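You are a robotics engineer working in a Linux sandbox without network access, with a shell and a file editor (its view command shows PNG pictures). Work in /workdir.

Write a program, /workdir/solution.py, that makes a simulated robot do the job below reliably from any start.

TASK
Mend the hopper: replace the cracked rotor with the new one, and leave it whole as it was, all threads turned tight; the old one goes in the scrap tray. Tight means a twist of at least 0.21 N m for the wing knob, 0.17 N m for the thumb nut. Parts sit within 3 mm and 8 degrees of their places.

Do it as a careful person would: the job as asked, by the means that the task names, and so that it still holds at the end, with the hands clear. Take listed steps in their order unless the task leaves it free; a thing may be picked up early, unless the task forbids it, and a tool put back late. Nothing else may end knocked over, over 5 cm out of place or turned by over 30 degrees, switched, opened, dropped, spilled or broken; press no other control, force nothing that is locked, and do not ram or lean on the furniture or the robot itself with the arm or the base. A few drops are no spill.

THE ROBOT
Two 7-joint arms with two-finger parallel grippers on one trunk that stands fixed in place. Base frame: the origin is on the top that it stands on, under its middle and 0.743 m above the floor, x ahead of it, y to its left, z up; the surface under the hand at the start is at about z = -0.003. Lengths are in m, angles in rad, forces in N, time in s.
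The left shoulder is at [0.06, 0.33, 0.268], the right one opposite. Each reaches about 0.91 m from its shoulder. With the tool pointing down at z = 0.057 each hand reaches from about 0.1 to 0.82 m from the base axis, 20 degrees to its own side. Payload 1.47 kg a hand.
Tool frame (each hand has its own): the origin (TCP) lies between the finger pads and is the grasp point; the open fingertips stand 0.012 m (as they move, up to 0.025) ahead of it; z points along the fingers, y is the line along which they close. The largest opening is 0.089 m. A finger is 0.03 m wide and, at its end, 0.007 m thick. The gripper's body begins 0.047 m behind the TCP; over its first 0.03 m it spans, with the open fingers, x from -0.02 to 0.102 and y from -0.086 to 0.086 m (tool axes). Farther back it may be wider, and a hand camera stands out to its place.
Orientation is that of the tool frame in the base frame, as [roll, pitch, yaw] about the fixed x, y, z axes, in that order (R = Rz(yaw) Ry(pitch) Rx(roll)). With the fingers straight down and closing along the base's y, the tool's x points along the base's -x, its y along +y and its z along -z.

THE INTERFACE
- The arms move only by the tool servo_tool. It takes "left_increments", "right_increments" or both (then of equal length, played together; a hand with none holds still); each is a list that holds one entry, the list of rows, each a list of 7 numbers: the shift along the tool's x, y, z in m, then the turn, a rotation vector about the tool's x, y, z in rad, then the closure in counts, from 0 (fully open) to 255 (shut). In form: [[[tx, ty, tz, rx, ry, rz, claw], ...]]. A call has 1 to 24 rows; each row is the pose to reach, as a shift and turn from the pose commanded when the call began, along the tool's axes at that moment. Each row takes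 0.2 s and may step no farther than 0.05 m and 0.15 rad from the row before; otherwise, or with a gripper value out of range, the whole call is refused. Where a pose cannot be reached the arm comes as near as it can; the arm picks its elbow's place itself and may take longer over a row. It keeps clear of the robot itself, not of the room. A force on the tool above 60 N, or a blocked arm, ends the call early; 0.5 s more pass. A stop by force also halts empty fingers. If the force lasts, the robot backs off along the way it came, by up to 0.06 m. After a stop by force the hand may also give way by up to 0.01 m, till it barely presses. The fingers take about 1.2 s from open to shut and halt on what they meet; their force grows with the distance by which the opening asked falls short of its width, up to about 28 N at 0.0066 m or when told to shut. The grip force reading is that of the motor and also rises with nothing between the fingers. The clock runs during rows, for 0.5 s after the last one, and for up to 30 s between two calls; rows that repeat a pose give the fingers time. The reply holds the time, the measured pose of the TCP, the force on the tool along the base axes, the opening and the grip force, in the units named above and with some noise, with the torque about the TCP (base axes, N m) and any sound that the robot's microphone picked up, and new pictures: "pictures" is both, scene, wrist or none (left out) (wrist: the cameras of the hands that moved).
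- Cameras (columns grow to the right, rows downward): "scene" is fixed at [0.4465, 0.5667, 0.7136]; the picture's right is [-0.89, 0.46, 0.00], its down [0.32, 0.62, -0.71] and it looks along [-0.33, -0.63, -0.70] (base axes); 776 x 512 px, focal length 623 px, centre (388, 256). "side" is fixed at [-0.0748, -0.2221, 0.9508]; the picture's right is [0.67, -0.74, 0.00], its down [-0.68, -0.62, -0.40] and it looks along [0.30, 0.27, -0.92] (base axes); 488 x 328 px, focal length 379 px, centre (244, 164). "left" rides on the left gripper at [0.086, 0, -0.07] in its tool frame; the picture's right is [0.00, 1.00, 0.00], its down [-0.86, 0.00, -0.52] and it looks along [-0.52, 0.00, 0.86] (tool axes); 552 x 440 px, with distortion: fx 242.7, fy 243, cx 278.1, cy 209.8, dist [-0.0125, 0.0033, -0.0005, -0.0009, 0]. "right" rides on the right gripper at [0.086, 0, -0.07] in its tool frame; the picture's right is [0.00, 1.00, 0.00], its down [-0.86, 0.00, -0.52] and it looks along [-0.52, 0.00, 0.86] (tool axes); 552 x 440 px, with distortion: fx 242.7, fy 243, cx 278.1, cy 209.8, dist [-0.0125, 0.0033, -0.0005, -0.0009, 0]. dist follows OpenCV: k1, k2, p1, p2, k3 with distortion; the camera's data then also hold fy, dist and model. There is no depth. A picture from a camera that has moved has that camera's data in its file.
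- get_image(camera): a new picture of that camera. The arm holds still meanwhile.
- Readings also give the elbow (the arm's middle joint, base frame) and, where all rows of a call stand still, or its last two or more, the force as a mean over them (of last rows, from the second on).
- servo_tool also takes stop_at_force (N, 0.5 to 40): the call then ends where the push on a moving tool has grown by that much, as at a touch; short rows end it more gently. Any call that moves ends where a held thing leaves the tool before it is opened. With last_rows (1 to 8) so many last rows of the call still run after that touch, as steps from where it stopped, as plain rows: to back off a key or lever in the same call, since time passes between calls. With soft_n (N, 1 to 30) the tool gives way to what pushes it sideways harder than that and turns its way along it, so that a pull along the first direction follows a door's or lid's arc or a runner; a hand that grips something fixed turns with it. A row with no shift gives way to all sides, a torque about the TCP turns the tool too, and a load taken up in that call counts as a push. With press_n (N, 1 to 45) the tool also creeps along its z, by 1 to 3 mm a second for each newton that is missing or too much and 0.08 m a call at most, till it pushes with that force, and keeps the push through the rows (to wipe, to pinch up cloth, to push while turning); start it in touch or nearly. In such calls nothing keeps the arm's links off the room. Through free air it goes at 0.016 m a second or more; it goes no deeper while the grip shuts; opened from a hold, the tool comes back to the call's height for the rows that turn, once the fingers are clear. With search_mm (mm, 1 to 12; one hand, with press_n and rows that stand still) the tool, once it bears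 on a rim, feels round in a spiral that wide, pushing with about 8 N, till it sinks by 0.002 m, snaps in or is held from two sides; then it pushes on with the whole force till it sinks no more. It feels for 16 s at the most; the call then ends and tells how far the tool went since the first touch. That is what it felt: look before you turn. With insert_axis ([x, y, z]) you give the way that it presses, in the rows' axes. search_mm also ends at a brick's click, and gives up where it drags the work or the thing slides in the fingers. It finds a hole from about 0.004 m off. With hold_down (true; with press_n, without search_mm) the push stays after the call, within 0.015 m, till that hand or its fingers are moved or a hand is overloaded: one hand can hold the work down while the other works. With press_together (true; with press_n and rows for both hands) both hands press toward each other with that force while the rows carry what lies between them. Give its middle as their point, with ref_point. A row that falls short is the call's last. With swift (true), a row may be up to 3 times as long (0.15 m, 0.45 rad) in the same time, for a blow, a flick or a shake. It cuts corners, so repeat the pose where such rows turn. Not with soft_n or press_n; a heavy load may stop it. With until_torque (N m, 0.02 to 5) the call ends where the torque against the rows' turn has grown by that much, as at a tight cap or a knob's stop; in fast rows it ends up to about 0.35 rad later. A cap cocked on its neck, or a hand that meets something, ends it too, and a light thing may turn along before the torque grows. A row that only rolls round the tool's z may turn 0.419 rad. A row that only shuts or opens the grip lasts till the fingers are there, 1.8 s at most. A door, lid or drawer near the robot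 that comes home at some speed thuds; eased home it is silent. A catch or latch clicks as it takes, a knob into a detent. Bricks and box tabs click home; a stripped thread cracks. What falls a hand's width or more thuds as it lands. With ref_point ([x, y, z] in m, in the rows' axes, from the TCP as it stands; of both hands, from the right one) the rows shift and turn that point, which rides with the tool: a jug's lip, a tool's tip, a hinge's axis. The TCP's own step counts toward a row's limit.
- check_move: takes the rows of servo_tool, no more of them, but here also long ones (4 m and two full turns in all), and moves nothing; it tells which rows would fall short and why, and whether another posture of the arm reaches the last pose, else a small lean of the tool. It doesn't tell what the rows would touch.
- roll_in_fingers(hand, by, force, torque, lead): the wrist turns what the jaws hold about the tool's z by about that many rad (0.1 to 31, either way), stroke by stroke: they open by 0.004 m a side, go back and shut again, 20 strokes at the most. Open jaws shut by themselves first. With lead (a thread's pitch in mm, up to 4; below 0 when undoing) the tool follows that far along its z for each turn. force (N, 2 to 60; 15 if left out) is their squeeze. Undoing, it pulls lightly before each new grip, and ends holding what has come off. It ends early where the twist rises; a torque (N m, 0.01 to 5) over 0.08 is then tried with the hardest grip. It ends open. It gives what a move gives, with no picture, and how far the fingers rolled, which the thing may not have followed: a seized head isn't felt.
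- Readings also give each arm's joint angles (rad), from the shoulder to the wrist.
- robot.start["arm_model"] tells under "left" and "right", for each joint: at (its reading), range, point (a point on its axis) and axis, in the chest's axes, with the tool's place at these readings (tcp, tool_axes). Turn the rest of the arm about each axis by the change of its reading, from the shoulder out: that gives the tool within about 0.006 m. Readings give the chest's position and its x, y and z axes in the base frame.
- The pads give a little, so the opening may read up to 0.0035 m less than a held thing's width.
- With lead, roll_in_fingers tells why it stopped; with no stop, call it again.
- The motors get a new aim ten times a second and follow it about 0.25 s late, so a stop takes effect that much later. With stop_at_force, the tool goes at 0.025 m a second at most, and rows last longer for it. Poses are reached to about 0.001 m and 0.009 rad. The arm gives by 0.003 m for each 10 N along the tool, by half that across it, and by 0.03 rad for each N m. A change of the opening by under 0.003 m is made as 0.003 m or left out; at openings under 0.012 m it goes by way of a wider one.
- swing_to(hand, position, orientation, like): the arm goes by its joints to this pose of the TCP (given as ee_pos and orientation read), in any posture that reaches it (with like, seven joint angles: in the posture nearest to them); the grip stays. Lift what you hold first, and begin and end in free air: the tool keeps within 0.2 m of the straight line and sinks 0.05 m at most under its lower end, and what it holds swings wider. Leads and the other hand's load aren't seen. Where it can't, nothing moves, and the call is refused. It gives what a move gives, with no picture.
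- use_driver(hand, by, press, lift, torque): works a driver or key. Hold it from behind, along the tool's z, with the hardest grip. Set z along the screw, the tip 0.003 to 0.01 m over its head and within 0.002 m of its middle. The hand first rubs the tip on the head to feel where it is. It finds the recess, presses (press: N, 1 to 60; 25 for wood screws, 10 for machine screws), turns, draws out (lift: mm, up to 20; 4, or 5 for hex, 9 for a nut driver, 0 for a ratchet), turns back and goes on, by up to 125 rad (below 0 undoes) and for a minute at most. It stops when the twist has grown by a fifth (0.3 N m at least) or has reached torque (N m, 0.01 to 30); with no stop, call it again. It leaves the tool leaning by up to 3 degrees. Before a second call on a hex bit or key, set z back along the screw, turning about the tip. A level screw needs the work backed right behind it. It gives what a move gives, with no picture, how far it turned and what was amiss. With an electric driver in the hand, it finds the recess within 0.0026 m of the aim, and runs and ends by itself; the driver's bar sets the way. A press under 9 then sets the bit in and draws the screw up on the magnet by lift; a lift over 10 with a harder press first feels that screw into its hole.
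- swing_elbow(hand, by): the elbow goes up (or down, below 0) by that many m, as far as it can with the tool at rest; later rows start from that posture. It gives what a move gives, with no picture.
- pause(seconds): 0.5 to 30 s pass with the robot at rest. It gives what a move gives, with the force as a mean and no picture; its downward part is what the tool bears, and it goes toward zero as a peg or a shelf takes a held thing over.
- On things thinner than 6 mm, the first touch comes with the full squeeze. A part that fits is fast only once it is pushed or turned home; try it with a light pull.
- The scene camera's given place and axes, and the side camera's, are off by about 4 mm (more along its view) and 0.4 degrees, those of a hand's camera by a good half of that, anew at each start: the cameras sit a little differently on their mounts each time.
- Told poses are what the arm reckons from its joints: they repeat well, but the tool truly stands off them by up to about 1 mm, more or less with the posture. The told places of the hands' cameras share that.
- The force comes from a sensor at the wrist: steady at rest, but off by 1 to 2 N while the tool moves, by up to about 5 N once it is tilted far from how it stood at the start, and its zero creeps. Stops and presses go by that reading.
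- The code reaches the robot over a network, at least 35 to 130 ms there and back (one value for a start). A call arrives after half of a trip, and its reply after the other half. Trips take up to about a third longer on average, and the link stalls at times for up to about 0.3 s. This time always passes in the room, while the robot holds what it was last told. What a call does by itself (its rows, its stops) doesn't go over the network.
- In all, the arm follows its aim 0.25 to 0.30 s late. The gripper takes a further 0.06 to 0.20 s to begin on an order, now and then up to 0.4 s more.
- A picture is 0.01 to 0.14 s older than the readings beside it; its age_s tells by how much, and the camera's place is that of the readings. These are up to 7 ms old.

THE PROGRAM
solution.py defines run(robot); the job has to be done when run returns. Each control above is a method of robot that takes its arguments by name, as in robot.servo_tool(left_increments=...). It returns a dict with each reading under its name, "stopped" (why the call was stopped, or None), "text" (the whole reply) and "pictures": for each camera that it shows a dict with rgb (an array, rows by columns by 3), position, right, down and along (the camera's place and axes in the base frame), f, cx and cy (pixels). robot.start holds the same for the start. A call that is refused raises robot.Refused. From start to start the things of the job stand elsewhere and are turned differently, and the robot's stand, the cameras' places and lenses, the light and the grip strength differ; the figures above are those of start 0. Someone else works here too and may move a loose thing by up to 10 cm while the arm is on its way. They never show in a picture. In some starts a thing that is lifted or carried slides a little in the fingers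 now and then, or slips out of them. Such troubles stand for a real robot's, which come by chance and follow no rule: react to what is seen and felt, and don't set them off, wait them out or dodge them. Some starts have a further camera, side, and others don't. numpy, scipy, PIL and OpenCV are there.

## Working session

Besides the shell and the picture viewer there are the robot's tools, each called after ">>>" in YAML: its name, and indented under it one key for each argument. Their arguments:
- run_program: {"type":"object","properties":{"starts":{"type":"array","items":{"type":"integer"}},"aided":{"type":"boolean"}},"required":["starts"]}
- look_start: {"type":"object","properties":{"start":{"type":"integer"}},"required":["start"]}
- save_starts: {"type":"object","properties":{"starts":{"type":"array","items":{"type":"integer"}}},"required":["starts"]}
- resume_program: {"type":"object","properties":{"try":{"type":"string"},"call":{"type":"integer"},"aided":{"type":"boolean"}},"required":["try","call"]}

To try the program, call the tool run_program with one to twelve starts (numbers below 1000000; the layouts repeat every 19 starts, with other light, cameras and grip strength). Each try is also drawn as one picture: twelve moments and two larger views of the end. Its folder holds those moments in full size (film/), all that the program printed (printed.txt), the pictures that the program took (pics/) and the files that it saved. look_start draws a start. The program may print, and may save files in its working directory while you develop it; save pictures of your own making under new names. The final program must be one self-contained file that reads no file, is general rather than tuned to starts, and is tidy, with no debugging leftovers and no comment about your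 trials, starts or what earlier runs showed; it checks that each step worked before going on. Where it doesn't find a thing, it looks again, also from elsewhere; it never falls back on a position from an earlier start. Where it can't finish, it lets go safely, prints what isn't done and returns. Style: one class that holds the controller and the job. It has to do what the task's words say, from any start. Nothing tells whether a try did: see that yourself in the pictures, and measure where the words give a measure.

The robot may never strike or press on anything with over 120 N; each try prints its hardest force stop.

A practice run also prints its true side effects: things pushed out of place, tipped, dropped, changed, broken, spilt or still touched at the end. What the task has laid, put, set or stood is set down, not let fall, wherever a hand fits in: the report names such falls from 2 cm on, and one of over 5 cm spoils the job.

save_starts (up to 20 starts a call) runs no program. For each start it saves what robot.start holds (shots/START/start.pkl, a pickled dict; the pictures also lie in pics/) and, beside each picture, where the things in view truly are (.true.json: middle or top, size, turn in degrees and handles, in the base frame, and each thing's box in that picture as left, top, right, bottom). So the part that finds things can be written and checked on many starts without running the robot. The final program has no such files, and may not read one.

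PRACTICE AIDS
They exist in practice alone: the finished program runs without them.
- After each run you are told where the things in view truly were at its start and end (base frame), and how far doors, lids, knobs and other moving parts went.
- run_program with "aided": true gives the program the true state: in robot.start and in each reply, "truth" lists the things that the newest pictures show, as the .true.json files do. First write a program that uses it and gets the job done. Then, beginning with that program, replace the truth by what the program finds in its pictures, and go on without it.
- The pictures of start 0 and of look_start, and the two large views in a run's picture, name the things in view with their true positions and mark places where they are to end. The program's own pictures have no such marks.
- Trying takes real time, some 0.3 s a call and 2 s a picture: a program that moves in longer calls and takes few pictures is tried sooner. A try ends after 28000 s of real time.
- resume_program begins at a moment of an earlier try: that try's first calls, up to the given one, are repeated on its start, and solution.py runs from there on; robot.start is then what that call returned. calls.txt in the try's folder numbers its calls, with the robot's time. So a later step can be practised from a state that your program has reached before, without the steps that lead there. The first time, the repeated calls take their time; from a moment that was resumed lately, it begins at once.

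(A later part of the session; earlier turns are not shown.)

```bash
            raise RuntimeError(f"the {part.name} has moved")
        self.require_reach(part.pose @ plan.grip, plan.sweep)
        self.move(raised(part.pose @ plan.grip, 0.035), stop_at_force=5)
        if self.move(part.pose @ plan.grip, stop_at_force=4):
            raise RuntimeError(f"the fingers met something over the {part.name}")
        expected = part.pose
        if not self.locate(part, self.snap()) or apart(part.pose, expected) > 0.005:
            raise RuntimeError(f"the {part.name} is not between the fingers")
        self.settle(part.pose @ plan.grip)

    def take(self, part, plan):
        self.reach_for(part, plan)
        self.set_gap(0)
        if not self.grips(part):
            raise RuntimeError(f"the fingers missed the {part.name}")
        grip = inv(part.pose) @ self.tool()
        if part.seated and part.thread:
            self.unscrew(part)
            grip = self.grip_frame(part, part.grips[0])
        if self.move(raised(self.tool(), 0.02), stop_at_force=7):
            raise RuntimeError(f"the {part.name} does not come away")
        self.held, self.grip, part.seated = part, grip, False
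        self.move(raised(self.tool(), 0.03), step=0.01)

    def put_on_table(self, also_for=None):
        pose = self.free_spot({self.hand, also_for or self.hand})
        self.travel(raised(pose @ self.grip, 0.05))
        self.see_held(self.snap())
        self.set_down(pose)

    def set_down(self, pose):
        part = self.held
        if self.touch_down(pose @ self.grip, 0.012) > 0.006:
            raise RuntimeError(f"something is in the way of the {part.name}")
        part.pose = pose
        self.release(part)

    def touch_down(self, goal, margin):
        """Lower the tool till it bears on something; give how far over the goal it ends."""
        if not self.move(raised(goal, margin), stop_at_force=4):
            self.move(raised(goal, -margin), step=0.002, stop_at_force=2)
        return self.tool()[2, 3] - goal[2, 3]

    def release(self, part):
        self.held = None
        self.set_gap(part.width * self.scale + 0.018)
        self.move(raised(self.tool(), 0.08), step=0.02)
        if not self.locate(part, self.snap()):
            self.find(part)

    def withdraw(self):
        if not self.held:
            self.set_gap(max(self.read("finger_gap"), 0.04))
        self.move(raised(self.tool(), max(0, self.table + 0.19 - self.tool()[2, 3])), step=0.02)

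    def lower_here(self):
        self.move(raised(self.tool(), self.table - self.tool()[2, 3]), stop_at_force=3)
        self.held = None

    def grips(self, part):
        return abs(self.read("finger_gap") - part.width * self.scale) < 0.0035

    # ---- Fitting and threads ----

    def seat(self, part):
        return self.base.pose @ frame(self.scale * np.array(part.seat))

    def insert(self, part):
        """Set the held part on its shaft or studs, and start its thread if it has one."""
        lead_in = part.lead_in * self.scale
        proud = part.thread.length * self.scale if part.thread else 0
        for _ in range(3):
            if part.symmetry > 100:
                self.grip = spin(np.arctan2(self.grip[0, 1], self.grip[1, 1])) @ self.grip
            _, pose = self.best_turn(raised(self.seat(part), proud), part.seat_turns, part)
            on_base, expected = inv(self.base.pose) @ pose, self.base.pose
            self.travel(raised(pose @ self.grip, lead_in + 0.04))
            view = self.snap()
            self.see_held(view)
            if not self.locate(self.base, view):
                self.find(self.base)
                continue
            if apart(self.base.pose, expected) > 0.012:
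                continue
            goal = self.base.pose @ on_base @ self.grip
            self.require_reach(goal, self.sweep(part, 1))
            if self.sink(part, goal, lead_in) and (not part.thread or self.start_thread(part)):
                self.held, part.pose, part.seated = None, self.seat(part), True
                return
            self.move(raised(self.tool(), lead_in + 0.03), step=0.01)
        raise RuntimeError(f"the {part.name} does not go on")

    def sink(self, part, goal, lead_in):
        """Lower the part onto its seat, feeling round for it if it bears on the rim."""
        self.move(raised(goal, lead_in + 0.02), stop_at_force=4)
        if not self.move(raised(goal, lead_in + 0.003), stop_at_force=4):
            self.settle(raised(goal, lead_in + 0.003))
        limit = goal[2, 3] + min(lead_in / 2, 0.003)
        self.move(raised(self.tool(), goal[2, 3] - 0.004 - self.tool()[2, 3]), step=0.002,
                  stop_at_force=2)
        if self.tool()[2, 3] > limit:
            if part.thread:
                self.play([frame((7e-5 * n * np.cos(0.8 * n), 7e-5 * n * np.sin(0.8 * n), 0))
                           for n in range(1, 25)], press_n=2.5, soft_n=1.5)
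            else:
                self.play([frame()] * 2, press_n=4.5, search_mm=3)
        return goal[2, 3] - 0.003 < self.tool()[2, 3] <= limit

    def start_thread(self, part):
        self.play([frame((0, 0, 0.0003 * n), (0, 0, 0.14 * n)) for n in (1, 2, 3)])
        return self.is_fast()

    def is_fast(self):
        """Pull lightly at what the fingers hold."""
        height = self.tool()[2, 3]
        stopped = self.play([frame((0, 0, -0.001 * n)) for n in range(1, 5)], stop_at_force=3)
        return stopped and self.tool()[2, 3] - height < 0.0025

    def unscrew(self, part):
        thread = part.thread
        work = Record(part=part, origin=self.tool(), way=-1, turns=0)
        twists = self.wrench(work, 0.1, lambda twists: len(twists) > 6 and max(twists[-6:]) < 0.08)
        if max(twists[-6:]) >= 0.08:
            raise RuntimeError(f"the {part.name} does not come loose")
        self.play(self.roll_rows(-1, 0, max(thread.span[1] - self.turned(work), 0)))
        next_pull = thread.turns / 2
        while work.turns < 2.5 * thread.turns:
            self.strokes(work)
            if work.turns >= min(next_pull, thread.turns - 0.7):
                next_pull += 1.5
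                if not self.is_fast():
                    return
        raise RuntimeError(f"the {part.name} does not come off its thread")

    def screw_home(self, part):
        thread = part.thread
        work = Record(part=part, origin=self.reached, way=1, turns=0)
        self.play(self.roll_rows(1, 0, max(thread.span[1] - self.turned(work), 0), 0.2),
                  gaps=0, until_torque=0.1)
        self.set_gap(thread.opening * self.scale)
        axis = self.seat(part) @ self.grip_frame(part, part.grips[0])
        tool = self.tool()
        self.settle(downward((*axis[:2, 3], tool[2, 3]), np.arctan2(-tool[0, 1], tool[1, 1])))
        while not self.strokes(work):
            if work.turns > 2.5 * thread.turns:
                part.seated = False
                raise RuntimeError(f"the {part.name} does not draw tight")
        twists = self.wrench(
            work, thread.step, lambda twists: sum(t >= thread.aim for t in twists) >= thread.proofs)
        if max(twists) < thread.tight + 0.01:
            raise RuntimeError(f"the {part.name} took only {max(twists):.2f} N m")

    def turned(self, work):
        """How far the hand has turned, the way that the work goes, from where it gripped."""
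        return (work.way * turn_of(inv(work.origin) @ self.tool())[2] + 1) % (2 * np.pi) - 1

    @staticmethod
    def roll_rows(way, start, end, step=0.415):
        count = max(1, int(np.ceil(abs(end - start) / step)))
        return [spin(way * angle) for angle in np.linspace(start, end, count + 1)[1:]]

    def regrip(self, work, gap, strokes=0):
        """Open, turn back and grip again at the height of the part, after some quick strokes."""
        part, thread = work.part, work.part.thread
        share = min(work.turns / thread.turns, 1)
        height = thread.length * self.scale * (share if work.way < 0 else 1 - share)
        grasp = self.seat(part) @ self.grip_frame(part, part.grips[0])
        advance = frame((0, 0, np.clip(self.tool()[2, 3] - grasp[2, 3] - height, -0.002, 0.002)))
        back, ahead = np.array(thread.span) - self.turned(work)
        rows, at = [], 0
        for stroke in range(strokes + 1):
            if stroke:
                rows += [(pose, gap) for pose in self.roll_rows(work.way, back, ahead)]
                at = ahead
            poses = [spin(work.way * at)] + self.roll_rows(work.way, at, back)
            rows += [(pose, thread.opening * self.scale) for pose in poses] + [(poses[-1], gap)]
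        self.play([frame()] + [advance @ pose for pose, _ in rows],
                  gaps=[rows[0][1]] + [gap for _, gap in rows])

    def strokes(self, work):
        """Turn the part on by a few light strokes; tell whether the last one met resistance."""
        thread = work.part.thread
        span = thread.span[1] - thread.span[0]
        self.regrip(work, work.part.width * self.scale - 0.0045, thread.strokes - 1)
        if not self.grips(work.part):
            work.part.seated = work.turns < thread.turns - 1 and work.way < 0
            raise RuntimeError(f"the {work.part.name} is no longer between the fingers")
        work.turns += thread.strokes * span / (2 * np.pi)
        if work.way < 0:
            return self.play(self.roll_rows(-1, 0, span))
        return self.play(self.roll_rows(1, 0, span, span / 14), gaps=0, until_torque=0.1)

    def wrench(self, work, step, enough):
        """Turn in small steps with the hardest grip; give the twists felt, at rest, on the way."""
        thread = work.part.thread
        end = thread.span[1] + (thread.spare if work.way > 0 else 0)
        twists = []
        while len(twists) < 60 and not enough(twists):
            if self.turned(work) + step > end + 0.03:
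                self.regrip(work, 0)
            self.play([spin(work.way * step)], gaps=0)
            twists.append(work.way * (self.read("torque")[2] - self.idle_twist))
        return twists

    # ---- Moving ----

    def read(self, name):
        return self.reply[f"{self.hand}_{name}"]

    def tool(self):
        turn = Rotation.from_euler("xyz", self.read("orientation")).as_rotvec()
        return frame(self.read("ee_pos"), turn)

    def note(self, reply):
        """Take in new readings and keep track of what the hand holds."""
        self.reply = reply
        part = self.held
        if part:
            part.pose = self.tool() @ inv(self.grip)
            if self.read("finger_gap") < 0.4 * part.width * self.scale:
                self.held, part.pose = None, frame((*part.pose[:2, 3], self.table))
                raise RuntimeError(f"the {part.name} slipped out of the fingers")

    def play(self, poses, gaps=None, **options):
        """Run through poses given in the tool's frame; tell whether the call ended early."""
        arm = self.arms[self.hand]
        gaps = np.broadcast_to(arm.gap if gaps is None else gaps, len(poses))
        rows = [np.r_[pose[:3, 3], turn_of(pose), 255 * (1 - min(gap / FULL_GAP, 1))].tolist()
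                for pose, gap in zip(poses, gaps)]
        arm.gap = gaps[-1]
        self.note(self.robot.servo_tool(**{f"{self.hand}_increments": [rows]}, **options))
        return bool(self.reply["stopped"])

    def set_gap(self, gap):
        self.play([frame()], gaps=gap)

    def move(self, goal, step=0.04, **options):
        """Go straight to a pose; tell whether the tool was stopped on the way."""
        while True:
            way = inv(self.tool()) @ goal
            shift, turn = way[:3, 3], turn_of(way)
            count = 1 + int(max(norm(shift) / step, norm(turn) / 0.14))
            shares = np.arange(1, min(count, 24) + 1) / count
            stopped = self.play([frame(share * shift, share * turn) for share in shares], **options)
            if stopped or count <= 24:
                return stopped

    def settle(self, goal):
        for _ in range(3):
            way = inv(self.tool()) @ goal
            if norm(way[:2, 3]) < 0.0003 and abs(way[2, 3]) < 0.001 and norm(turn_of(way)) < 0.01:
                break
            self.move(goal, step=0.003)
        self.idle_twist = self.read("torque")[2]

    def travel(self, goal):
        """Swing over to a pose, no higher than it takes to pass clear of everything."""
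        start, best = self.tool(), None
        for height in max(start[2, 3], goal[2, 3]) + np.arange(0, 0.3, 0.025):
            ends = [raised(pose, height - pose[2, 3]) for pose in (start, goal)]
            first, last = (self.posture(self.hand, pose) for pose in ends)
            if last is None:
                continue
            path = np.linspace(self.read("joint angles") if first is None else first, last, 20)
            clearance = min(0.025, *(self.clearance(self.hand, angles) for angles in path))
            if best is None or clearance > best.clearance + 0.001:
                best = Record(clearance=clearance, ends=ends, angles=last)
            if clearance >= 0.025:
                break
        if best is None:
            raise RuntimeError("the place is out of reach")
        if best.ends[0][2, 3] > start[2, 3] + 0.003:
            self.move(best.ends[0], step=0.03)
        self.note(self.robot.swing_to(
            hand=self.hand, position=best.ends[1][:3, 3].tolist(), like=best.angles.tolist(),
            orientation=Rotation.from_matrix(goal[:3, :3]).as_euler("xyz").tolist()))
        if self.reply["stopped"]:
            raise RuntimeError("the arm was stopped on its way")
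        if best.ends[1][2, 3] > goal[2, 3] + 0.003:
            self.move(goal, step=0.02)

    def park(self):
        self.travel(downward((0.34, self.arms[self.hand].points[0, 1], 0.55), np.pi))

    def use(self, hand):
        if hand != self.hand:
            self.park()
            self.hand = hand
        if not self.arms[hand].calibrated:
            self.calibrate(self.look_round(self.round_hopper()))

    def require_reach(self, goal, sweep):
        """Have the robot confirm that the tool gets to a pose and can turn there."""
        ways = [inv(self.tool()) @ goal @ spin(angle) for angle in np.linspace(*sweep, 6)]
        claw = 255 * (1 - self.read("finger_gap") / FULL_GAP)
        rows = [np.r_[way[:3, 3], turn_of(way), claw].tolist() for way in ways]
        if "fall short" in self.robot.check_move(**{f"{self.hand}_increments": [rows]})["text"]:
            self.out_of_reach.append((self.hand, goal))
            raise RuntimeError("the arm does not get there this way")
        self.reached = goal

    # ---- Planning ----

    def read_arm(self, hand):
        model = self.reply["arm_model"][hand]
        chest, tool = frame(self.reply["chest position"]), frame(model["tcp"])
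        chest[:3, :3] = np.transpose(self.reply["chest axes"])
        tool[:3, :3] = np.transpose(model["tool_axes"])
        return Record(at=np.array(model["at"]), limits=np.array(model["range"]), tool=chest @ tool,
                      points=apply(chest, np.array(model["point"])),
                      axes=np.array(model["axis"]) @ chest[:3, :3].T,
                      gap=FULL_GAP, mount=frame(), white=None, calibrated=False)

    def links(self, hand, angles):
        """The tool's pose and the joints' places and axes at these joint angles."""
        arm, motion, points, axes = self.arms[hand], frame(), [], []
        for point, axis, angle in zip(arm.points, arm.axes, angles - arm.at):
            points.append(apply(motion, point))
            axes.append(motion[:3, :3] @ axis)
            motion = motion @ frame(point, angle * axis) @ frame(-point)
        return motion @ arm.tool, np.array(points), np.array(axes)

    def posture(self, hand, goal):
        """Joint angles that reach a pose with the elbow straight up, or None."""
        arm, free = self.arms[hand], [0, 1, 3, 4, 5, 6]
        side = np.sign(arm.axes[0, 2])
        bearing = np.arctan2(*(goal[:2, 3] - arm.points[0, :2])[::-1])
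        heading = np.arctan2(-goal[0, 1], goal[1, 1])
        angles = np.array([side * bearing, 0, 0, 2.2, 0, 1, side * (bearing - heading) + np.pi])
        for _ in range(30):
            tool, points, axes = self.links(hand, angles)
            error = np.r_[goal[:3, 3] - tool[:3, 3], 0.3 * turn_of(goal @ inv(tool))]
            if norm(error) < 1e-4:
                angles[6] = (angles[6] + np.pi) % (2 * np.pi) - np.pi
                slack = np.minimum(angles - arm.limits[:, 0], arm.limits[:, 1] - angles)
                return angles if slack.min() > 0.03 else None
            jacobian = np.r_[np.cross(axes, tool[:3, 3] - points).T, 0.3 * axes.T][:, free]
            change = jacobian.T @ np.linalg.solve(jacobian @ jacobian.T + 1e-4 * np.eye(6), error)
            angles[free] += change * min(1, 0.5 / abs(change).max())
        return None

    def solids(self, things):
        rows = [np.empty((0, 6))]
        for thing in things:
            if thing.pose is not None:
                solids = self.scale * thing.solids
                feet = apply(thing.pose, solids[:, [0, 1, 3]])
                rows.append(np.c_[feet[:, :2], solids[:, 2], feet[:, 2],
                                  feet[:, 2] + solids[:, 4] - solids[:, 3], solids[:, 5]])
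        return np.vstack(rows)

    def stand(self):
        """The robot's mast and the arms' pedestals as solids."""
        return np.array(MAST + [(*arm.points[0, :2], radius, 0, top, 0) for arm in self.arms.values()
                                for radius, top in ((0.06, 0.34), (0.085, 0.012))])

    @staticmethod
    def on_map(grid, points):
        cells = (points[:, :2] - MAP_CORNER).T / MAP_STEP
        return ndimage.map_coordinates(grid, cells, order=1, mode="nearest")

    def clearance(self, hand, angles, at_work=False, skip=()):
        """The least distance from the arm to anything; on its way, also of fingers and load."""
        tool, points, _ = self.links(hand, angles)
        forearm = np.r_[np.linspace(points[3], points[5], 4), points[6:]]
        balls = np.r_[np.c_[apply(tool, HAND_BALLS[:, :3]), HAND_BALLS[:, 3]],
                      np.c_[forearm, np.full(5, 0.05)]]
        if self.held and not at_work:
            load = apply(tool @ inv(self.grip), self.scale * self.held.outline[::2, [0, 1, 4]])
            balls = np.r_[balls, np.c_[load, np.full(len(load), 0.005)]]
        others = [thing for thing in self.things if not any(thing is t for t in (self.held, *skip))]
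        solids = np.r_[self.stand(), self.solids(others)]
        beside = norm(balls[:, None, :2] - solids[:, :2], axis=2) - solids[:, 2]
        gaps = np.maximum(beside, balls[:, 2:3] - solids[:, 4]).min(axis=1)
        heights = balls[:, 2] - self.table
        if not at_work:
            gaps = np.minimum(gaps, heights)
        if self.tall_room is not None:
            beside = self.on_map(self.tall_room, balls) + SLOPE * heights
            gaps = np.minimum(gaps, np.maximum(beside, heights - TALLEST))
        return (gaps - balls[:, 3]).min()

    @staticmethod
    def sweep(part, way):
        """Between which angles the tool turns to do up (way 1) or undo (way -1) a part."""
        if not (way and part.thread):
            return 0, 0
        back, ahead = part.thread.span
        return way * back, way * (ahead + (part.thread.spare if way > 0 else 0))

    def rate(self, hand, tool, part=None, way=0):
        """How well a pose suits for work, mostly by its clearance; with a way, on the hopper."""
        arm, angles = self.arms[hand], self.posture(hand, tool)
        if angles is None:
            return -1
        sweep = self.sweep(part, way)
        rolls = np.linspace(*sweep, 1 + int(abs(sweep[1] - sweep[0]) / 0.4))
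        rolls = angles[6] + rolls * np.sign(arm.axes[6] @ arm.tool[:3, 2])
        if abs(rolls).max() > arm.limits[6, 1] - 0.02:
            return -1
        skip = [part, *self.hopper()] if way else [part]
        score = min(AMPLE, *(self.clearance(hand, np.r_[angles[:6], roll], True, skip)
                             for roll in rolls))
        camera = tool @ frame((0.086, 0, 0))
        over_bowl = self.bowl.seated and apart(camera, self.base.pose) < 0.05
        turning = abs(angles[6] - self.reply[f"{hand}_joint angles"][6])
        return score - 0.012 * (hand != "left") - 0.008 * over_bowl - 0.0005 * turning

    def grip_frame(self, part, grip, turn=0, lean=0):
        """The tool in the part's frame; it leans about the middle of where the pads touch."""
        offset, heading = grip
        pads = (0, offset * self.scale, part.tip_height * self.scale + 0.006 + 0.008 * abs(lean))
        return (spin(turn) @ downward(pads, heading) @ frame(turn=(0, lean, 0))
                @ frame((0, 0, 0.006 - TIP)))

    def choose_grasp(self, part, way=-1, prospects=None):
        """The best hand and grip. Prospects tell how well each of them suits the part's seat."""
        way = way if part.seated else 0
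        turns = min(part.loose_turns, part.seat_turns, key=len) if way else part.loose_turns
        best = None
        for lean in (0,) if prospects or way else (0, 0.25, -0.25, 0.45, -0.45, 0.65, -0.65):
            if best and best.score > 0.012 - 0.02 * abs(lean):
                break
            for hand, (number, grip), turn in product(HANDS, enumerate(part.grips), turns):
                grip = self.grip_frame(part, grip, turn, lean)
                score = self.rate(hand, part.pose @ grip, part, way) - 0.02 * abs(lean)
                score -= self.barred(hand, part.pose @ grip)
                if prospects:
                    score = min(score, prospects[hand, number]) + 0.01 * score
                if best is None or score > best.score:
                    best = Record(score=score, hand=hand, grip=grip, sweep=self.sweep(part, way))
        return best

    def barred(self, hand, tool):
        return any(hand == other and norm((inv(pose) @ tool)[:3, 3]) < 0.01
                   and norm(turn_of(inv(pose) @ tool)) < 0.18 for other, pose in self.out_of_reach)

    def best_turn(self, pose, turns, part=None):
        """Of the ways to turn the held part at a pose, the one that suits the arm best."""
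        poses = [pose @ spin(turn) for turn in turns]
        scores = [self.rate(self.hand, pose @ self.grip, part, 1 if part else 0)
                  - self.barred(self.hand, pose @ self.grip) for pose in poses]
        return max(scores), poses[np.argmax(scores)]

    def free_spot(self, hands):
        """A pose for the held part on bare table, near by and in easy reach of these hands."""
        spots = np.mgrid[0.14:0.56:0.025, -0.35:0.62:0.025].reshape(2, -1).T
        solids = np.r_[self.stand(), self.solids(t for t in self.things if t is not self.held)]
        room = (norm(spots[:, None] - solids[:, :2], axis=2) - solids[:, 2]).min(axis=1)
        room = np.minimum(room, self.on_map(self.room, spots)) - self.radius(self.held)
        cost = norm(spots - self.held.pose[:2, 3], axis=1) + 10 * np.maximum(0.06 - room, 0)
        for hand in hands:
            reach = norm(spots - self.arms[hand].points[0, :2], axis=1)
            cost += 10 * np.maximum(abs(reach - 0.46) - 0.2, 0)
        options = []
        for index in np.argsort(cost)[:10]:
            score, pose = self.best_turn(frame((*spots[index], self.table)), angles_round(8))
            options.append((score - 0.05 * cost[index], pose))
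        return max(options, key=lambda option: option[0])[1]

    # ---- Looking over the table ----

    def survey(self):
        for self.hand in HANDS:
            self.move(raised(self.tool(), 0.42 - self.tool()[2, 3]))
        self.park()
        self.hand = "left"
        self.set_gap(FULL_GAP)
        views = self.look_round(downward(place, np.pi) for place in SURVEY)
        self.discover_hopper(views)
        self.discover_tray(views)
        self.new.pose = frame((0.25, 0.1, self.table))
        if self.search([self.new], views, 0.5) < GOOD_MATCH:
            raise RuntimeError("the new rotor is not to be seen")
        self.map_table(views)
        views += self.look_round(self.round_hopper())
        self.feel_table()
        self.calibrate(views, scale_doubt=0.02)
        self.discover_tray(views)
        self.fit([self.new], views, ON_TABLE)
        self.map_table(views)

    def look_round(self, poses):
        pictures = []
        for pose in poses:
            self.travel(pose)
            pictures.append(self.picture())
        arm = self.arms[self.hand]
        if arm.white is None:
            upper = [view.rgb[:len(view.rgb) // 2:4, ::4].reshape(-1, 3) for view in pictures]
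            arm.white = 2 * np.median(np.vstack(upper), axis=0).astype(np.float32)
        return [self.develop(view) for view in pictures]

    def round_hopper(self):
        x, y = self.base.pose[:2, 3]
        heading = np.arctan2(*(self.arms[self.hand].points[0, :2] - (x, y))[::-1])
        for turn in (-1.6, 0, 1.6):
            poses = [downward((x, y, z), heading + turn) for z in (0.2, 0.25, 0.3)]
            yield max(poses, key=lambda pose: self.rate(self.hand, pose) - 0.01 * pose[2, 3])

    def calibrate(self, views, scale_doubt=0.0):
        if self.fit(self.hopper(), views, ON_TABLE + CAMERA_DOUBT + [scale_doubt], 12) < GOOD_MATCH:
            raise RuntimeError("the hopper does not match its pictures")
        self.arms[self.hand].calibrated = True

    def assemble(self, pose, parts):
        self.base.pose, self.base.seated = pose, True
        for part in parts:
            part.pose, part.seated = self.seat(part), True

    def discover_hopper(self, views):
        """Find the bowl's rim, which tells the place and size, then how the hopper is turned."""
        rim = make_thing("rim", [self.bowl.outline[:60]], [], 360)
        found = []
        for self.scale in np.arange(0.0009, 0.00122, 0.00004):
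            rim.pose = frame((0.3, 0.05, self.table + self.scale * self.bowl.seat[2]))
            found.append((*self.candidates([rim], views, 0.4, 0.003)[0], self.scale))
        _, motion, self.scale = max(found, key=lambda candidate: candidate[0])
        self.assemble(frame((0.3, 0.05, self.table)) @ motion, (self.bowl, *self.nuts))
        self.shift(self.hopper(), self.candidates(self.hopper(), views, 0.006, 0.003)[0][1])
        doubt = [0.004, 0.004, 0.006, 0, 0, 0.1] + CAMERA_DOUBT + [0.04]
        if self.fit(self.hopper(), views, doubt, 8) < GOOD_MATCH:
            raise RuntimeError("the hopper is not to be seen")
        self.assemble(self.base.pose, (self.knob, self.old))

    def discover_tray(self, views):
        """The tray is the largest patch that is yellow in most views."""
        step, height = 0.0015, 0.022
        cells = np.moveaxis(np.mgrid[0:0.6:step, -0.5:0.6:step], 0, -1)
        layers = [self.flatten(view, cells, self.table + height) for view in views]
        yellow = sum(seen & (colours[..., YELLOW] > 0.2) for colours, seen in layers)
        patch = ndimage.binary_opening(yellow > 0.6 * sum(seen for _, seen in layers), iterations=2)
        labels, _ = ndimage.label(ndimage.binary_fill_holes(patch))
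        areas = np.bincount(labels.ravel(), minlength=2)[1:] * step ** 2
        if areas.max() < 0.01:
            raise RuntimeError("the scrap tray is not to be seen")
        middle, sides, angle = cv2.minAreaRect(cells[labels == 1 + areas.argmax()].astype(np.float32))
        self.things = [thing for thing in self.things if thing is not self.tray]
        self.tray = make_tray(*np.array([*sides, 2 * height]) / 2 / self.scale)
        self.tray.pose = frame((*middle, self.table)) @ spin(np.radians(angle))
        self.things.append(self.tray)

    def map_table(self, views):
        """Bare table is smooth and grey, and joins up with the table round the hopper."""
        cells = MAP_CORNER + MAP_STEP * np.moveaxis(np.indices(MAP_CELLS), 0, -1)
        solids = np.r_[self.stand(), self.solids(self.things)]
        to_known = np.min([norm(cells - solid[:2], axis=2) - solid[2] for solid in solids], axis=0)
        bare = to_known < 0.025
        for view in views:
            smooth = cv2.GaussianBlur(view.colours, (0, 0), 1.2)
            steps = cv2.morphologyEx(smooth[..., GREY], cv2.MORPH_GRADIENT, np.ones((3, 3)))
            plain = (steps < 0.025) & (abs(smooth[..., 1:]).max(axis=2) < 0.12 * smooth[..., GREY] ** 2)
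            labels = self.sample(ndimage.label(plain & (view.mask > 0))[0].astype(np.float32),
                                 self.project(view, np.dstack([cells, np.full(MAP_CELLS, self.table)])),
                                 cv2.INTER_NEAREST).astype(int)
            near = norm(cells - self.base.pose[:2, 3], axis=2) < 0.15
            counts = np.bincount(labels[near & (to_known < 0.015)], minlength=labels.max() + 1)
            bare |= (labels > 0) & (counts[labels] > 10)
        clutter = ndimage.binary_opening(~bare, iterations=2, border_value=1)
        tall = ndimage.binary_opening(clutter & (cells[..., 0] > 0.15), np.ones((9, 9)), border_value=1)
        self.room, self.tall_room = (
            MAP_STEP * (ndimage.distance_transform_edt(~taken) - ndimage.distance_transform_edt(taken))
            for taken in (clutter, tall))

    def feel_table(self):
        """Touch bare table with the shut fingers, and set everything at that height."""
        self.set_gap(0.012)
        self.held, self.grip = self.knob, self.grip_frame(self.knob, self.knob.grips[0])
        goal, self.held = self.free_spot({self.hand}) @ self.grip, None
        self.travel(raised(goal, 0.04))
        if abs(self.touch_down(raised(goal, -0.004), 0.016)) > 0.015:
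            raise RuntimeError("the table is not where it seems to be")
        rise = self.tool()[2, 3] - TIP - self.table
        self.table += rise
        for thing in self.things:
            thing.pose = raised(thing.pose, rise)

    # ---- Seeing ----

    def picture(self):
        self.note(self.robot.pause(seconds=0.5))
        shot = self.robot.get_image(camera=self.hand)["pictures"][self.hand]
        camera = frame(shot["position"])
        camera[:3, :3] = np.transpose([shot["right"], shot["down"], shot["along"]])
        return Record(rgb=shot["rgb"], camera=camera, focal=(shot["f"], shot.get("fy", shot["f"])),
                      centre=(shot["cx"], shot["cy"]), lens=shot.get("dist", np.zeros(5)),
                      arm=self.arms[self.hand], tool=self.tool(), gap=self.read("finger_gap"))

    def develop(self, view):
        """Add to a picture its colour channels, and a mask of what the hand leaves in sight."""
        red, green, blue = cv2.split(cv2.GaussianBlur(view.rgb / view.arm.white, (0, 0), 0.6))
        view.colours = np.dstack([np.sqrt((red + green + blue) / 3 + 0.02), blue - red,
                                  (red + green) / 2 - blue, red - (green + blue) / 2])
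        mask, inner = np.ones(view.rgb.shape[:2], np.uint8), view.gap / 2
        tip = TIP - 0.0135 * (view.gap / FULL_GAP) ** 3.5
        blocks = [((-0.016, 0.016), (inner, inner + 0.008), (-0.02, tip)),
                  ((-0.016, 0.016), (inner, inner + 0.015), (-0.03, tip - 0.028)),
                  ((-0.018, 0.018), (inner, inner + 0.024), (-0.055, tip - 0.048)),
                  ((-0.02, 0.02), (0, 0.086), (-0.07, -0.044))]
        for side, block in product((1, -1), blocks):
            corners = self.project(view, apply(view.tool, np.array([*product(*block)]) * (1, side, 1)))
            cv2.fillConvexPoly(mask, cv2.convexHull(corners.round().astype(np.int32)), 0)
        view.mask = cv2.erode(mask, np.ones((5, 5)), borderValue=0)
        return view

    def snap(self):
        return self.develop(self.picture())

    @staticmethod
    def project(view, points, nudge=np.eye(4)):
        local = apply(inv(view.camera @ view.arm.mount @ nudge), points)
        x, y = (local[..., axis] / np.maximum(local[..., 2], 0.01) for axis in (0, 1))
        k1, k2, p1, p2, k3 = view.lens
        square = np.minimum(x * x + y * y, 4)
        radial = 1 + square * (k1 + square * (k2 + square * k3))
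        bent = [x * radial + 2 * p1 * x * y + p2 * (square + 2 * x * x),
                y * radial + 2 * p2 * x * y + p1 * (square + 2 * y * y)]
        return np.stack(bent, axis=-1) * view.focal + view.centre

    @staticmethod
    def sample(image, pixels, mode=cv2.INTER_LINEAR):
        return cv2.remap(image, pixels.astype(np.float32), None, mode)

    def flatten(self, view, cells, height):
        """A picture's colours on a level grid, and which of its cells are in sight."""
        pixels = self.project(view, np.dstack([cells, np.full(cells.shape[:2], height)]))
        return self.sample(view.colours, pixels), self.sample(view.mask, pixels, cv2.INTER_NEAREST) > 0

    def hopper(self):
        return [thing for thing in self.things if thing.seated]

    def radius(self, thing):
        return self.scale * norm(thing.outline[:, :2], axis=1).max()

    def shift(self, things, motion, growth=0.0):
        """Move things together, turning them about the foot of the first."""
        origin = things[0].pose[:3, 3].copy()
        for thing in things:
            spread = frame(growth * (thing.pose[:3, 3] - origin) - origin)
            thing.pose = frame(origin) @ motion @ spread @ thing.pose
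        self.scale *= 1 + growth

    def outline(self, things):
        """Feet, tops and normals of the things' outlines in the base frame, colours and signs."""
        feet, tops = (np.vstack([apply(t.pose, self.scale * t.outline[:, [0, 1, column]])
                                 for t in things]) for column in (4, 5))
        normals = np.vstack([t.outline[:, 2:4] @ t.pose[:3, :2].T for t in things])
        colours, signs = np.vstack([t.outline[:, 6:] for t in things]).astype(int).T
        return feet, tops, normals, colours, signs

    def hidden(self, points, tops, eye):
        """Which points lie behind a solid that is taller than their own edge."""
        middle, radius, foot, top, inner = np.split(self.solids(self.things), [2, 3, 4, 5], axis=1)
        slope = (eye - points)[:, :2] / np.maximum(eye[2] - points[:, 2:], 1e-3)
        start, end = (points[:, :2] - middle[:, None]
                      + np.maximum(np.minimum(level, eye[2]) - points[:, 2], 0.002)[..., None] * slope
                      for level in (foot, top))
        ray = end - start
        share = np.clip(-(start * ray).sum(axis=2) / ((ray * ray).sum(axis=2) + 1e-12), 0, 1)
        nearest = norm(start + share[..., None] * ray, axis=2)
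        farthest = np.maximum(norm(start, axis=2), norm(end, axis=2))
        return ((top > tops[:, 2] + 0.0025) & (nearest < radius) & (farthest > inner)).any(axis=0)

    def match(self, things, view, reach):
        """For each point of the outlines, the edge in the picture within reach (pixels) of it."""
        feet, tops, normals, colours, signs = self.outline(things)
        eye = view.camera[:3, 3]
        points = np.where((normals * (eye - tops)).sum(axis=1, keepdims=True) > 0, feet, tops)
        pixels = self.project(view, points)
        along = self.project(view, points + 1e-4 * np.cross(things[0].pose[:3, 2], normals)) - pixels
        along /= norm(along, axis=1, keepdims=True) + 1e-12
        across = along[:, ::-1] * (1, -1)
        outward = self.project(view, points + 1e-4 * normals) - pixels
        across *= np.sign((across * outward).sum(axis=1, keepdims=True))
        seen = self.sample(view.mask, pixels[None], cv2.INTER_NEAREST)[0] > 0
        seen &= ~self.hidden(points, tops, eye)

        offsets, each = np.arange(-reach - 1.5, reach + 1.51, 0.5), np.arange(len(points))
        lines = pixels[:, None] + offsets[:, None] * across[:, None]
        profiles = sum(self.sample(view.colours, lines + side * along[:, None])[each, :, colours]
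                       for side in (-1, 0, 1)) / 3
        steps, offsets = profiles[:, :-4] - profiles[:, 4:], offsets[3:-3]
        steps = np.where(signs[:, None], steps * signs[:, None], abs(steps))
        before, here, after = steps[:, :-2], steps[:, 1:-1], steps[:, 2:]
        peaks = np.where((here >= before) & (here > after) & (here > 0.02), here, 0)
        best = each, np.argmax(np.sqrt(peaks) / (1 + (offsets / reach) ** 2), axis=1)
        bend = np.minimum(before[best] - 2 * here[best] + after[best], -1e-6)
        miss = offsets[best[1]] + 0.25 * np.clip((before[best] - after[best]) / bend, -1, 1)
        return Record(view=view, points=points, across=across, seen=seen, miss=miss,
                      edges=pixels + miss[:, None] * across,
                      weights=seen * peaks[best] / (peaks[best] + 0.04))

    def fit(self, things, views, doubt, reach=6):
        """Move things together till their outlines lie on edges; give the share that does.

        The doubt may go on, after the pose, with the camera's mount and the scale.
        """
        doubt = np.r_[doubt, np.zeros(13 - len(doubt))]
        units = np.diag(doubt)[doubt > 0]
        total = np.zeros(len(units))
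        for reach in np.geomspace(reach, 2, 5):
            matches = [self.match(things, view, reach) for view in views]
            origin = things[0].pose[:3, 3]
            misses = self.misses(matches, origin, np.zeros(13))
            slopes = np.transpose([(self.misses(matches, origin, 1e-3 * unit) - misses) / 1e-3
                                   for unit in units])
            strengths = np.concatenate([match.weights for match in matches])
            step = np.zeros(len(units))
            for width in np.geomspace(reach / 2, max(0.4, reach / 8), 10):
                weighted = slopes.T * strengths / (1 + ((misses + slopes @ step) / width) ** 2)
                step = -np.linalg.solve(weighted @ slopes + np.eye(len(units)), weighted @ misses + total)
            total += step
            change = step @ units
            self.shift(things, frame(change[:3], change[3:6]), change[12])
            views[0].arm.mount = views[0].arm.mount @ frame(change[6:9], change[9:12])
        matches = [self.match(things, view, 2) for view in views]
        slack = 2 if things[0] is self.tray else 0.9
        hits = sum(((match.weights > 0) & (abs(match.miss) < slack)).sum() for match in matches)
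        return hits / max(sum(match.seen.sum() for match in matches), 25)

    def misses(self, matches, origin, change):
        motion, nudge = frame(origin + change[:3], change[3:6]), frame(change[6:9], change[9:12])
        misses = []
        for match in matches:
            points = apply(motion, (1 + change[12]) * (match.points - origin))
            misses.append(((self.project(match.view, points, nudge) - match.edges) * match.across).sum(1))
        return np.concatenate(misses)

    def candidates(self, things, views, span, step=0.002):
        """The level motions, up to span, that lay the outlines best along edges, with scores."""
        _, tops, normals, colours, _ = self.outline(things)
        origin = things[0].pose[:3, 3]
        spokes, normals = (tops - origin)[:, :2] @ (1, 1j) / step, normals[:, :2] @ (1, 1j)
        rim, half = int(abs(spokes).max()) + 2, int(span / step)
        cells = origin[:2] + step * (np.moveaxis(np.indices([2 * (rim + half) + 1] * 2), 0, -1) - rim - half)
        layers, layer_of = np.unique(np.c_[tops[:, 2].round(3), colours], axis=0, return_inverse=True)
        fields = np.zeros((len(layers), *cells.shape[:2]), np.complex64)
        for (field, (height, colour)), view in product(zip(fields, layers), views):
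            flat, seen = self.flatten(view, cells, height)
            down, right = np.gradient(cv2.GaussianBlur(flat[..., int(colour)], (0, 0), 1))
            slope = (down + 1j * right) * ndimage.binary_erosion(seen, iterations=2)
            field += slope ** 2 / (abs(slope) ** 2 + 0.015 ** 2)
        count = int(np.ceil(2 * np.pi / things[0].symmetry * rim / 2))
        turns = (np.arange(count) - count // 2) * 2 * np.pi / things[0].symmetry / count
        scores = np.zeros((count, 2 * half + 1, 2 * half + 1), np.float32)
        for score, rotor in zip(scores, np.exp(1j * turns)):
            for layer, spoke, normal in zip(layer_of.ravel(), spokes * rotor, normals * rotor):
                row, column = rim + round(spoke.real), rim + round(spoke.imag)
                window = fields[layer, row:row + len(score), column:column + len(score)]
                score += (window * np.complex64(np.conj(normal) ** 2)).real
        best = scores.max(axis=0)
        peaks = np.argwhere(best == ndimage.maximum_filter(best, 9))
        peaks = sorted(map(tuple, peaks), key=lambda peak: -best[peak])[:5]
        return [(best[peak], frame((*step * (np.array(peak) - half), 0))
                 @ spin(turns[scores[:, peak[0], peak[1]].argmax()])) for peak in peaks]

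    def search(self, things, views, span):
        """Put things where they match best within span, if they match well; give how well."""
        before = [thing.pose for thing in things]
        best, poses = self.fit(things, views, ON_TABLE), [thing.pose for thing in things]
        if best < 0.7:
            self.restore(things, before)
            for _, motion in self.candidates(things, views, span):
                self.restore(things, before)
                self.shift(things, motion)
                quality = self.fit(things, views, ON_TABLE)
                if quality > best and self.plausible(things[0]):
                    best, poses = quality, [thing.pose for thing in things]
        self.restore(things, poses if best >= GOOD_MATCH else before)
        return best

    @staticmethod
    def restore(things, poses):
        for thing, pose in zip(things, poses):
            thing.pose = pose

    def plausible(self, thing):
        """A thing is not where its twin is known to be."""
        return not any(other is not thing and other.pose is not None
                       and np.array_equal(other.outline, thing.outline)
                       and apart(other.pose, thing.pose) < 2 * self.radius(thing) for other in self.things)

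    def locate(self, thing, view):
        """Bring the place of a thing, or of the hopper that it sits on, up to date."""
        if not thing.seated:
            return self.search([thing], [view], 0.12) >= GOOD_MATCH
        plain = [part for part in self.hopper() if part is not self.knob]
        knob = inv(self.base.pose) @ self.knob.pose
        if self.search(plain, [view], 0.12) < GOOD_MATCH:
            return False
        for part in (self.base, self.bowl):
            if self.bowl.seated:
                self.fit([part], [view], 0.1 * np.array(ON_TABLE), 3)
        if self.knob.seated:
            self.knob.pose = self.base.pose @ knob
        return True

    def find(self, thing):
        """Look for a thing from several places, first round where it last was."""
        x, y = thing.pose[:2, 3]
        places = [(x, y, 0.22), (x + 0.06, y, 0.3), *SURVEY]
        for place in places:
            poses = [downward(place, heading) for heading in angles_round(8)]
            pose = max(poses, key=lambda pose: self.rate(self.hand, pose))
            if self.rate(self.hand, pose) > 0:
                self.travel(pose)
                if self.locate(thing, self.snap()):
                    return
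        raise RuntimeError(f"the {thing.name} is not to be seen")

    def see_held(self, view):
        """Measure how the held part sits in the fingers."""
        part, expected = self.held, self.held.pose
        quality = self.search([part], [view], 0.012)
        if quality < 0.8 or apart(part.pose, expected) > 0.001:
            quality = self.fit([part], [view], IN_HAND, 12)
        if quality >= GOOD_MATCH:
            self.grip = inv(part.pose) @ view.tool
        part.pose = view.tool @ inv(self.grip)


def run(robot):
    HopperMender(robot).mend()
E
cat > dev/off.py <<'E'
"""offline helpers"""
import sys; sys.path.insert(0,'/workdir/dev')
import pickle, glob, time
from core import *
from common import truth, start
from mont import mont
class FakeRobot:
    class Refused(Exception): pass
    def __init__(s, st): s.start = start(st)
def old_view(m, p):
    h = p['cam']; cam = frame(p['position']); cam[:3,:3] = np.transpose([p['right'], p['down'], p['along']]); r = p['prev']
    return Record(rgb=p['rgb'], camera=cam, focal=(p['f'], p['fy']), centre=(p['cx'], p['cy']), lens=p['dist'], arm=m.arms[h],
                  tool=frame(r[h+'_ee_pos'], Rotation.from_euler('xyz', r[h+'_orientation']).as_rotvec()), gap=r[h+'_finger_gap'])
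def yaw(T): return np.degrees(np.arctan2(T[1,0], T[0,0]))
def draw(m, things, v, k=2, crop=None, text=''):
    im = cv2.resize((255 * (v.rgb[:, :, ::-1] / 255.) ** 0.7).astype(np.uint8), None, fx=k, fy=k, interpolation=cv2.INTER_CUBIC)
    for t in things:
        if t.pose is None: continue
        M = m.match([t], v, 2); uv = M.edges - M.miss[:, None] * M.across
        for p, w, s, o in zip(uv, M.weights, M.seen, M.miss):
            if s: cv2.circle(im, tuple(((p + .5) * k - .5).round().astype(int)), 1, (0, 255, 0) if w > 0 and abs(o) < .9 else (0, 0, 255), -1)
    if crop: im = im[int(crop[1]*k):int(crop[3]*k), int(crop[0]*k):int(crop[2]*k)].copy()
    cv2.putText(im, text, (3, 14), 0, 0.5, (0, 255, 255), 1)
    return im
E
cat > dev/t1.py <<'E'
from off import *
ims=[]
for st in map(int, sys.argv[1:]):
    m = HopperMender(FakeRobot(st)); S = pickle.load(open(f'/workdir/runs/021_start{st}/shots.pkl','rb')); T={t['name']:t for t in truth(st)}
    V=[old_view(m,p) for p in S]; arm=m.arms['left']
    arm.white=2*np.median(np.vstack([v.rgb[:220:4,::4].reshape(-1,3) for v in V[:4]]),axis=0).astype(np.float32)
    V=[m.develop(v) for v in V]; t0=time.time()
    m.discover_hopper(V[:4]); t1=time.time(); b=T['hopper base']; z=m.base.pose[2,3]; m.table=z
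    m.discover_tray(V[:4]); m.new.pose=frame((0.25,0.1,m.table)); t2=time.time(); q=m.search([m.new],V[:4],0.5); t3=time.time()
    rise=b['foot_top_z'][0]-m.table; m.table+=rise
    for t in m.things: t.pose=raised(t.pose,rise)
    m.calibrate(V[:7],0.02); m.discover_tray(V[:7]); q2=m.fit([m.new],V[:7],ON_TABLE); m.map_table(V[:7])
    s0=(b['size'][0]/.2282+T['hopper bowl']['size'][0]/.215)/2
    e=lambda t,n,sym: f"{((t.pose[:2,3]-T[n]['centre'][:2])*1000).round(1)} {(yaw(t.pose)-T[n]['yaw']+sym/2)%sym-sym/2:.1f}"
    print(st,f"dz={-rise*1000:.1f} s={m.scale*1000/s0:.3f} base",e(m.base,'hopper base',180),'rotor',e(m.new,'rotor',60),f'{q:.2f} {q2:.2f}','tray',e(m.tray,'scrap tray',90),(np.sort(m.tray.outline[:,:2].max(0))*m.scale*2000-np.sort(T['scrap tray']['size'][:2])*1000).round(1),f'{m.fit([m.tray],V,ON_TABLE):.2f} hop {m.fit(m.hopper(),V,ON_TABLE):.2f} t={t1-t0:.1f},{t2-t1:.1f},{t3-t2:.1f},{time.time()-t3:.1f}')
    im=np.dstack([np.full(MAP_CELLS,255),255*(m.room>0),255*(m.tall_room>0)]).astype(np.uint8); im=cv2.resize(im,None,fx=2,fy=2,interpolation=0)
    px=lambda p:tuple(((np.array(p[:2])-MAP_CORNER)/MAP_STEP*2+.5)[::-1].round().astype(int))
    for s in np.r_[m.stand(),m.solids(m.things)]: cv2.circle(im,px(s),int(s[2]/MAP_STEP*2),(0,150,0),1)
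    L=T['leaflet']; P=apply(frame(L['centre'])@spin(np.radians(L['yaw'])),np.array([[1,1,0],[1,-1,0],[-1,-1,0],[-1,1,0]])*L['size']/2)
    cv2.polylines(im,[np.array([px(p) for p in P])],True,(0,200,255),1); cv2.putText(im,str(st),(280,14),0,.5,(0,255,255),2); ims.append(im)
mont(ims,'/tmp/m.png',3,1)
E
cd dev; python t1.py 0 1 2 3 4 5 6 7 8 9 10 11
```

```text
0 dz=0.7 s=0.998 base [-0.1 -0.3] -0.4 rotor [-0.1 -0.2] 0.2 0.99 0.99 tray [0.3 1.3] -0.5 [1.5 6.5] 0.90 hop 0.79 t=0.6,0.1,0.7,0.8
1 dz=2.8 s=1.001 base [ 0.2 -0.5] -0.1 rotor [-0.3 -0.4] -0.3 0.98 0.98 tray [0.5 2.8] 0.6 [ 2.7 11.5] 0.82 hop 0.80 t=0.5,0.1,0.7,0.7
2 dz=0.7 s=1.005 base [ 0.6 -0.5] -0.2 rotor [ 1.3 -0.1] -0.2 0.99 0.99 tray [-0.3  1.6] 0.1 [1.  5.6] 0.85 hop 0.80 t=0.5,0.1,0.7,0.7
3 dz=-1.7 s=1.001 base [-0.2  0.8] -0.1 rotor [0.3 0.9] 0.2 0.99 0.98 tray [-0.3  0.9] -0.4 [1.4 4. ] 0.86 hop 0.80 t=0.5,0.1,0.7,0.7
4 dz=1.1 s=1.001 base [-0.1  0.7] -0.2 rotor [-0.2  0.2] 0.1 0.99 0.99 tray [1.  5.6] 0.0 [ 0.8 10. ] 0.78 hop 0.81 t=0.5,0.1,0.7,0.7
5 dz=-1.0 s=1.000 base [0.4 1.2] 0.2 rotor [-0.2  0.9] 0.3 0.99 0.95 tray [1.2 5.2] 0.0 [-1.5  6.5] 0.84 hop 0.82 t=0.5,0.1,0.7,0.8
6 dz=1.8 s=1.002 base [1.  0.2] -0.4 rotor [0.6 0.8] -0.3 0.99 0.98 tray [2.  2.2] 0.0 [2.  1.5] 0.81 hop 0.84 t=0.6,0.1,0.8,0.7
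7 dz=3.1 s=1.001 base [0.4 0.2] -0.4 rotor [-0.2 -0.3] 0.1 0.90 0.90 tray [-0.2  3.6] -0.5 [ 3.9 10. ] 0.85 hop 0.78 t=0.5,0.1,0.7,0.7
8 dz=2.4 s=1.001 base [-0.7 -1.5] 0.3 rotor [-0.5 -0.2] 0.0 0.98 0.97 tray [-0.6  1.6] -0.3 [1.1 6.4] 0.91 hop 0.79 t=0.5,0.1,0.7,0.7
9 dz=-2.7 s=1.001 base [-0.5 -0.5] -0.1 rotor [-0.5 -0.7] -0.3 0.99 0.99 tray [1.  3.1] 0.3 [ 2.9 10.6] 0.82 hop 0.84 t=0.5,0.1,0.7,0.7
10 dz=2.9 s=1.002 base [0.5 0. ] -0.2 rotor [0.1 0.7] 0.2 0.99 0.97 tray [1.8 3.3] -0.5 [1.3 5.4] 0.88 hop 0.77 t=0.5,0.1,0.7,0.7
11 dz=-2.5 s=1.000 base [-0.3 -0.4] -0.3 rotor [-0.1 -0.1] -0.1 0.99 0.98 tray [0.4 2.2] -0.3 [0. 4.] 0.86 hop 0.77 t=0.5,0.1,0.7,0.7
```

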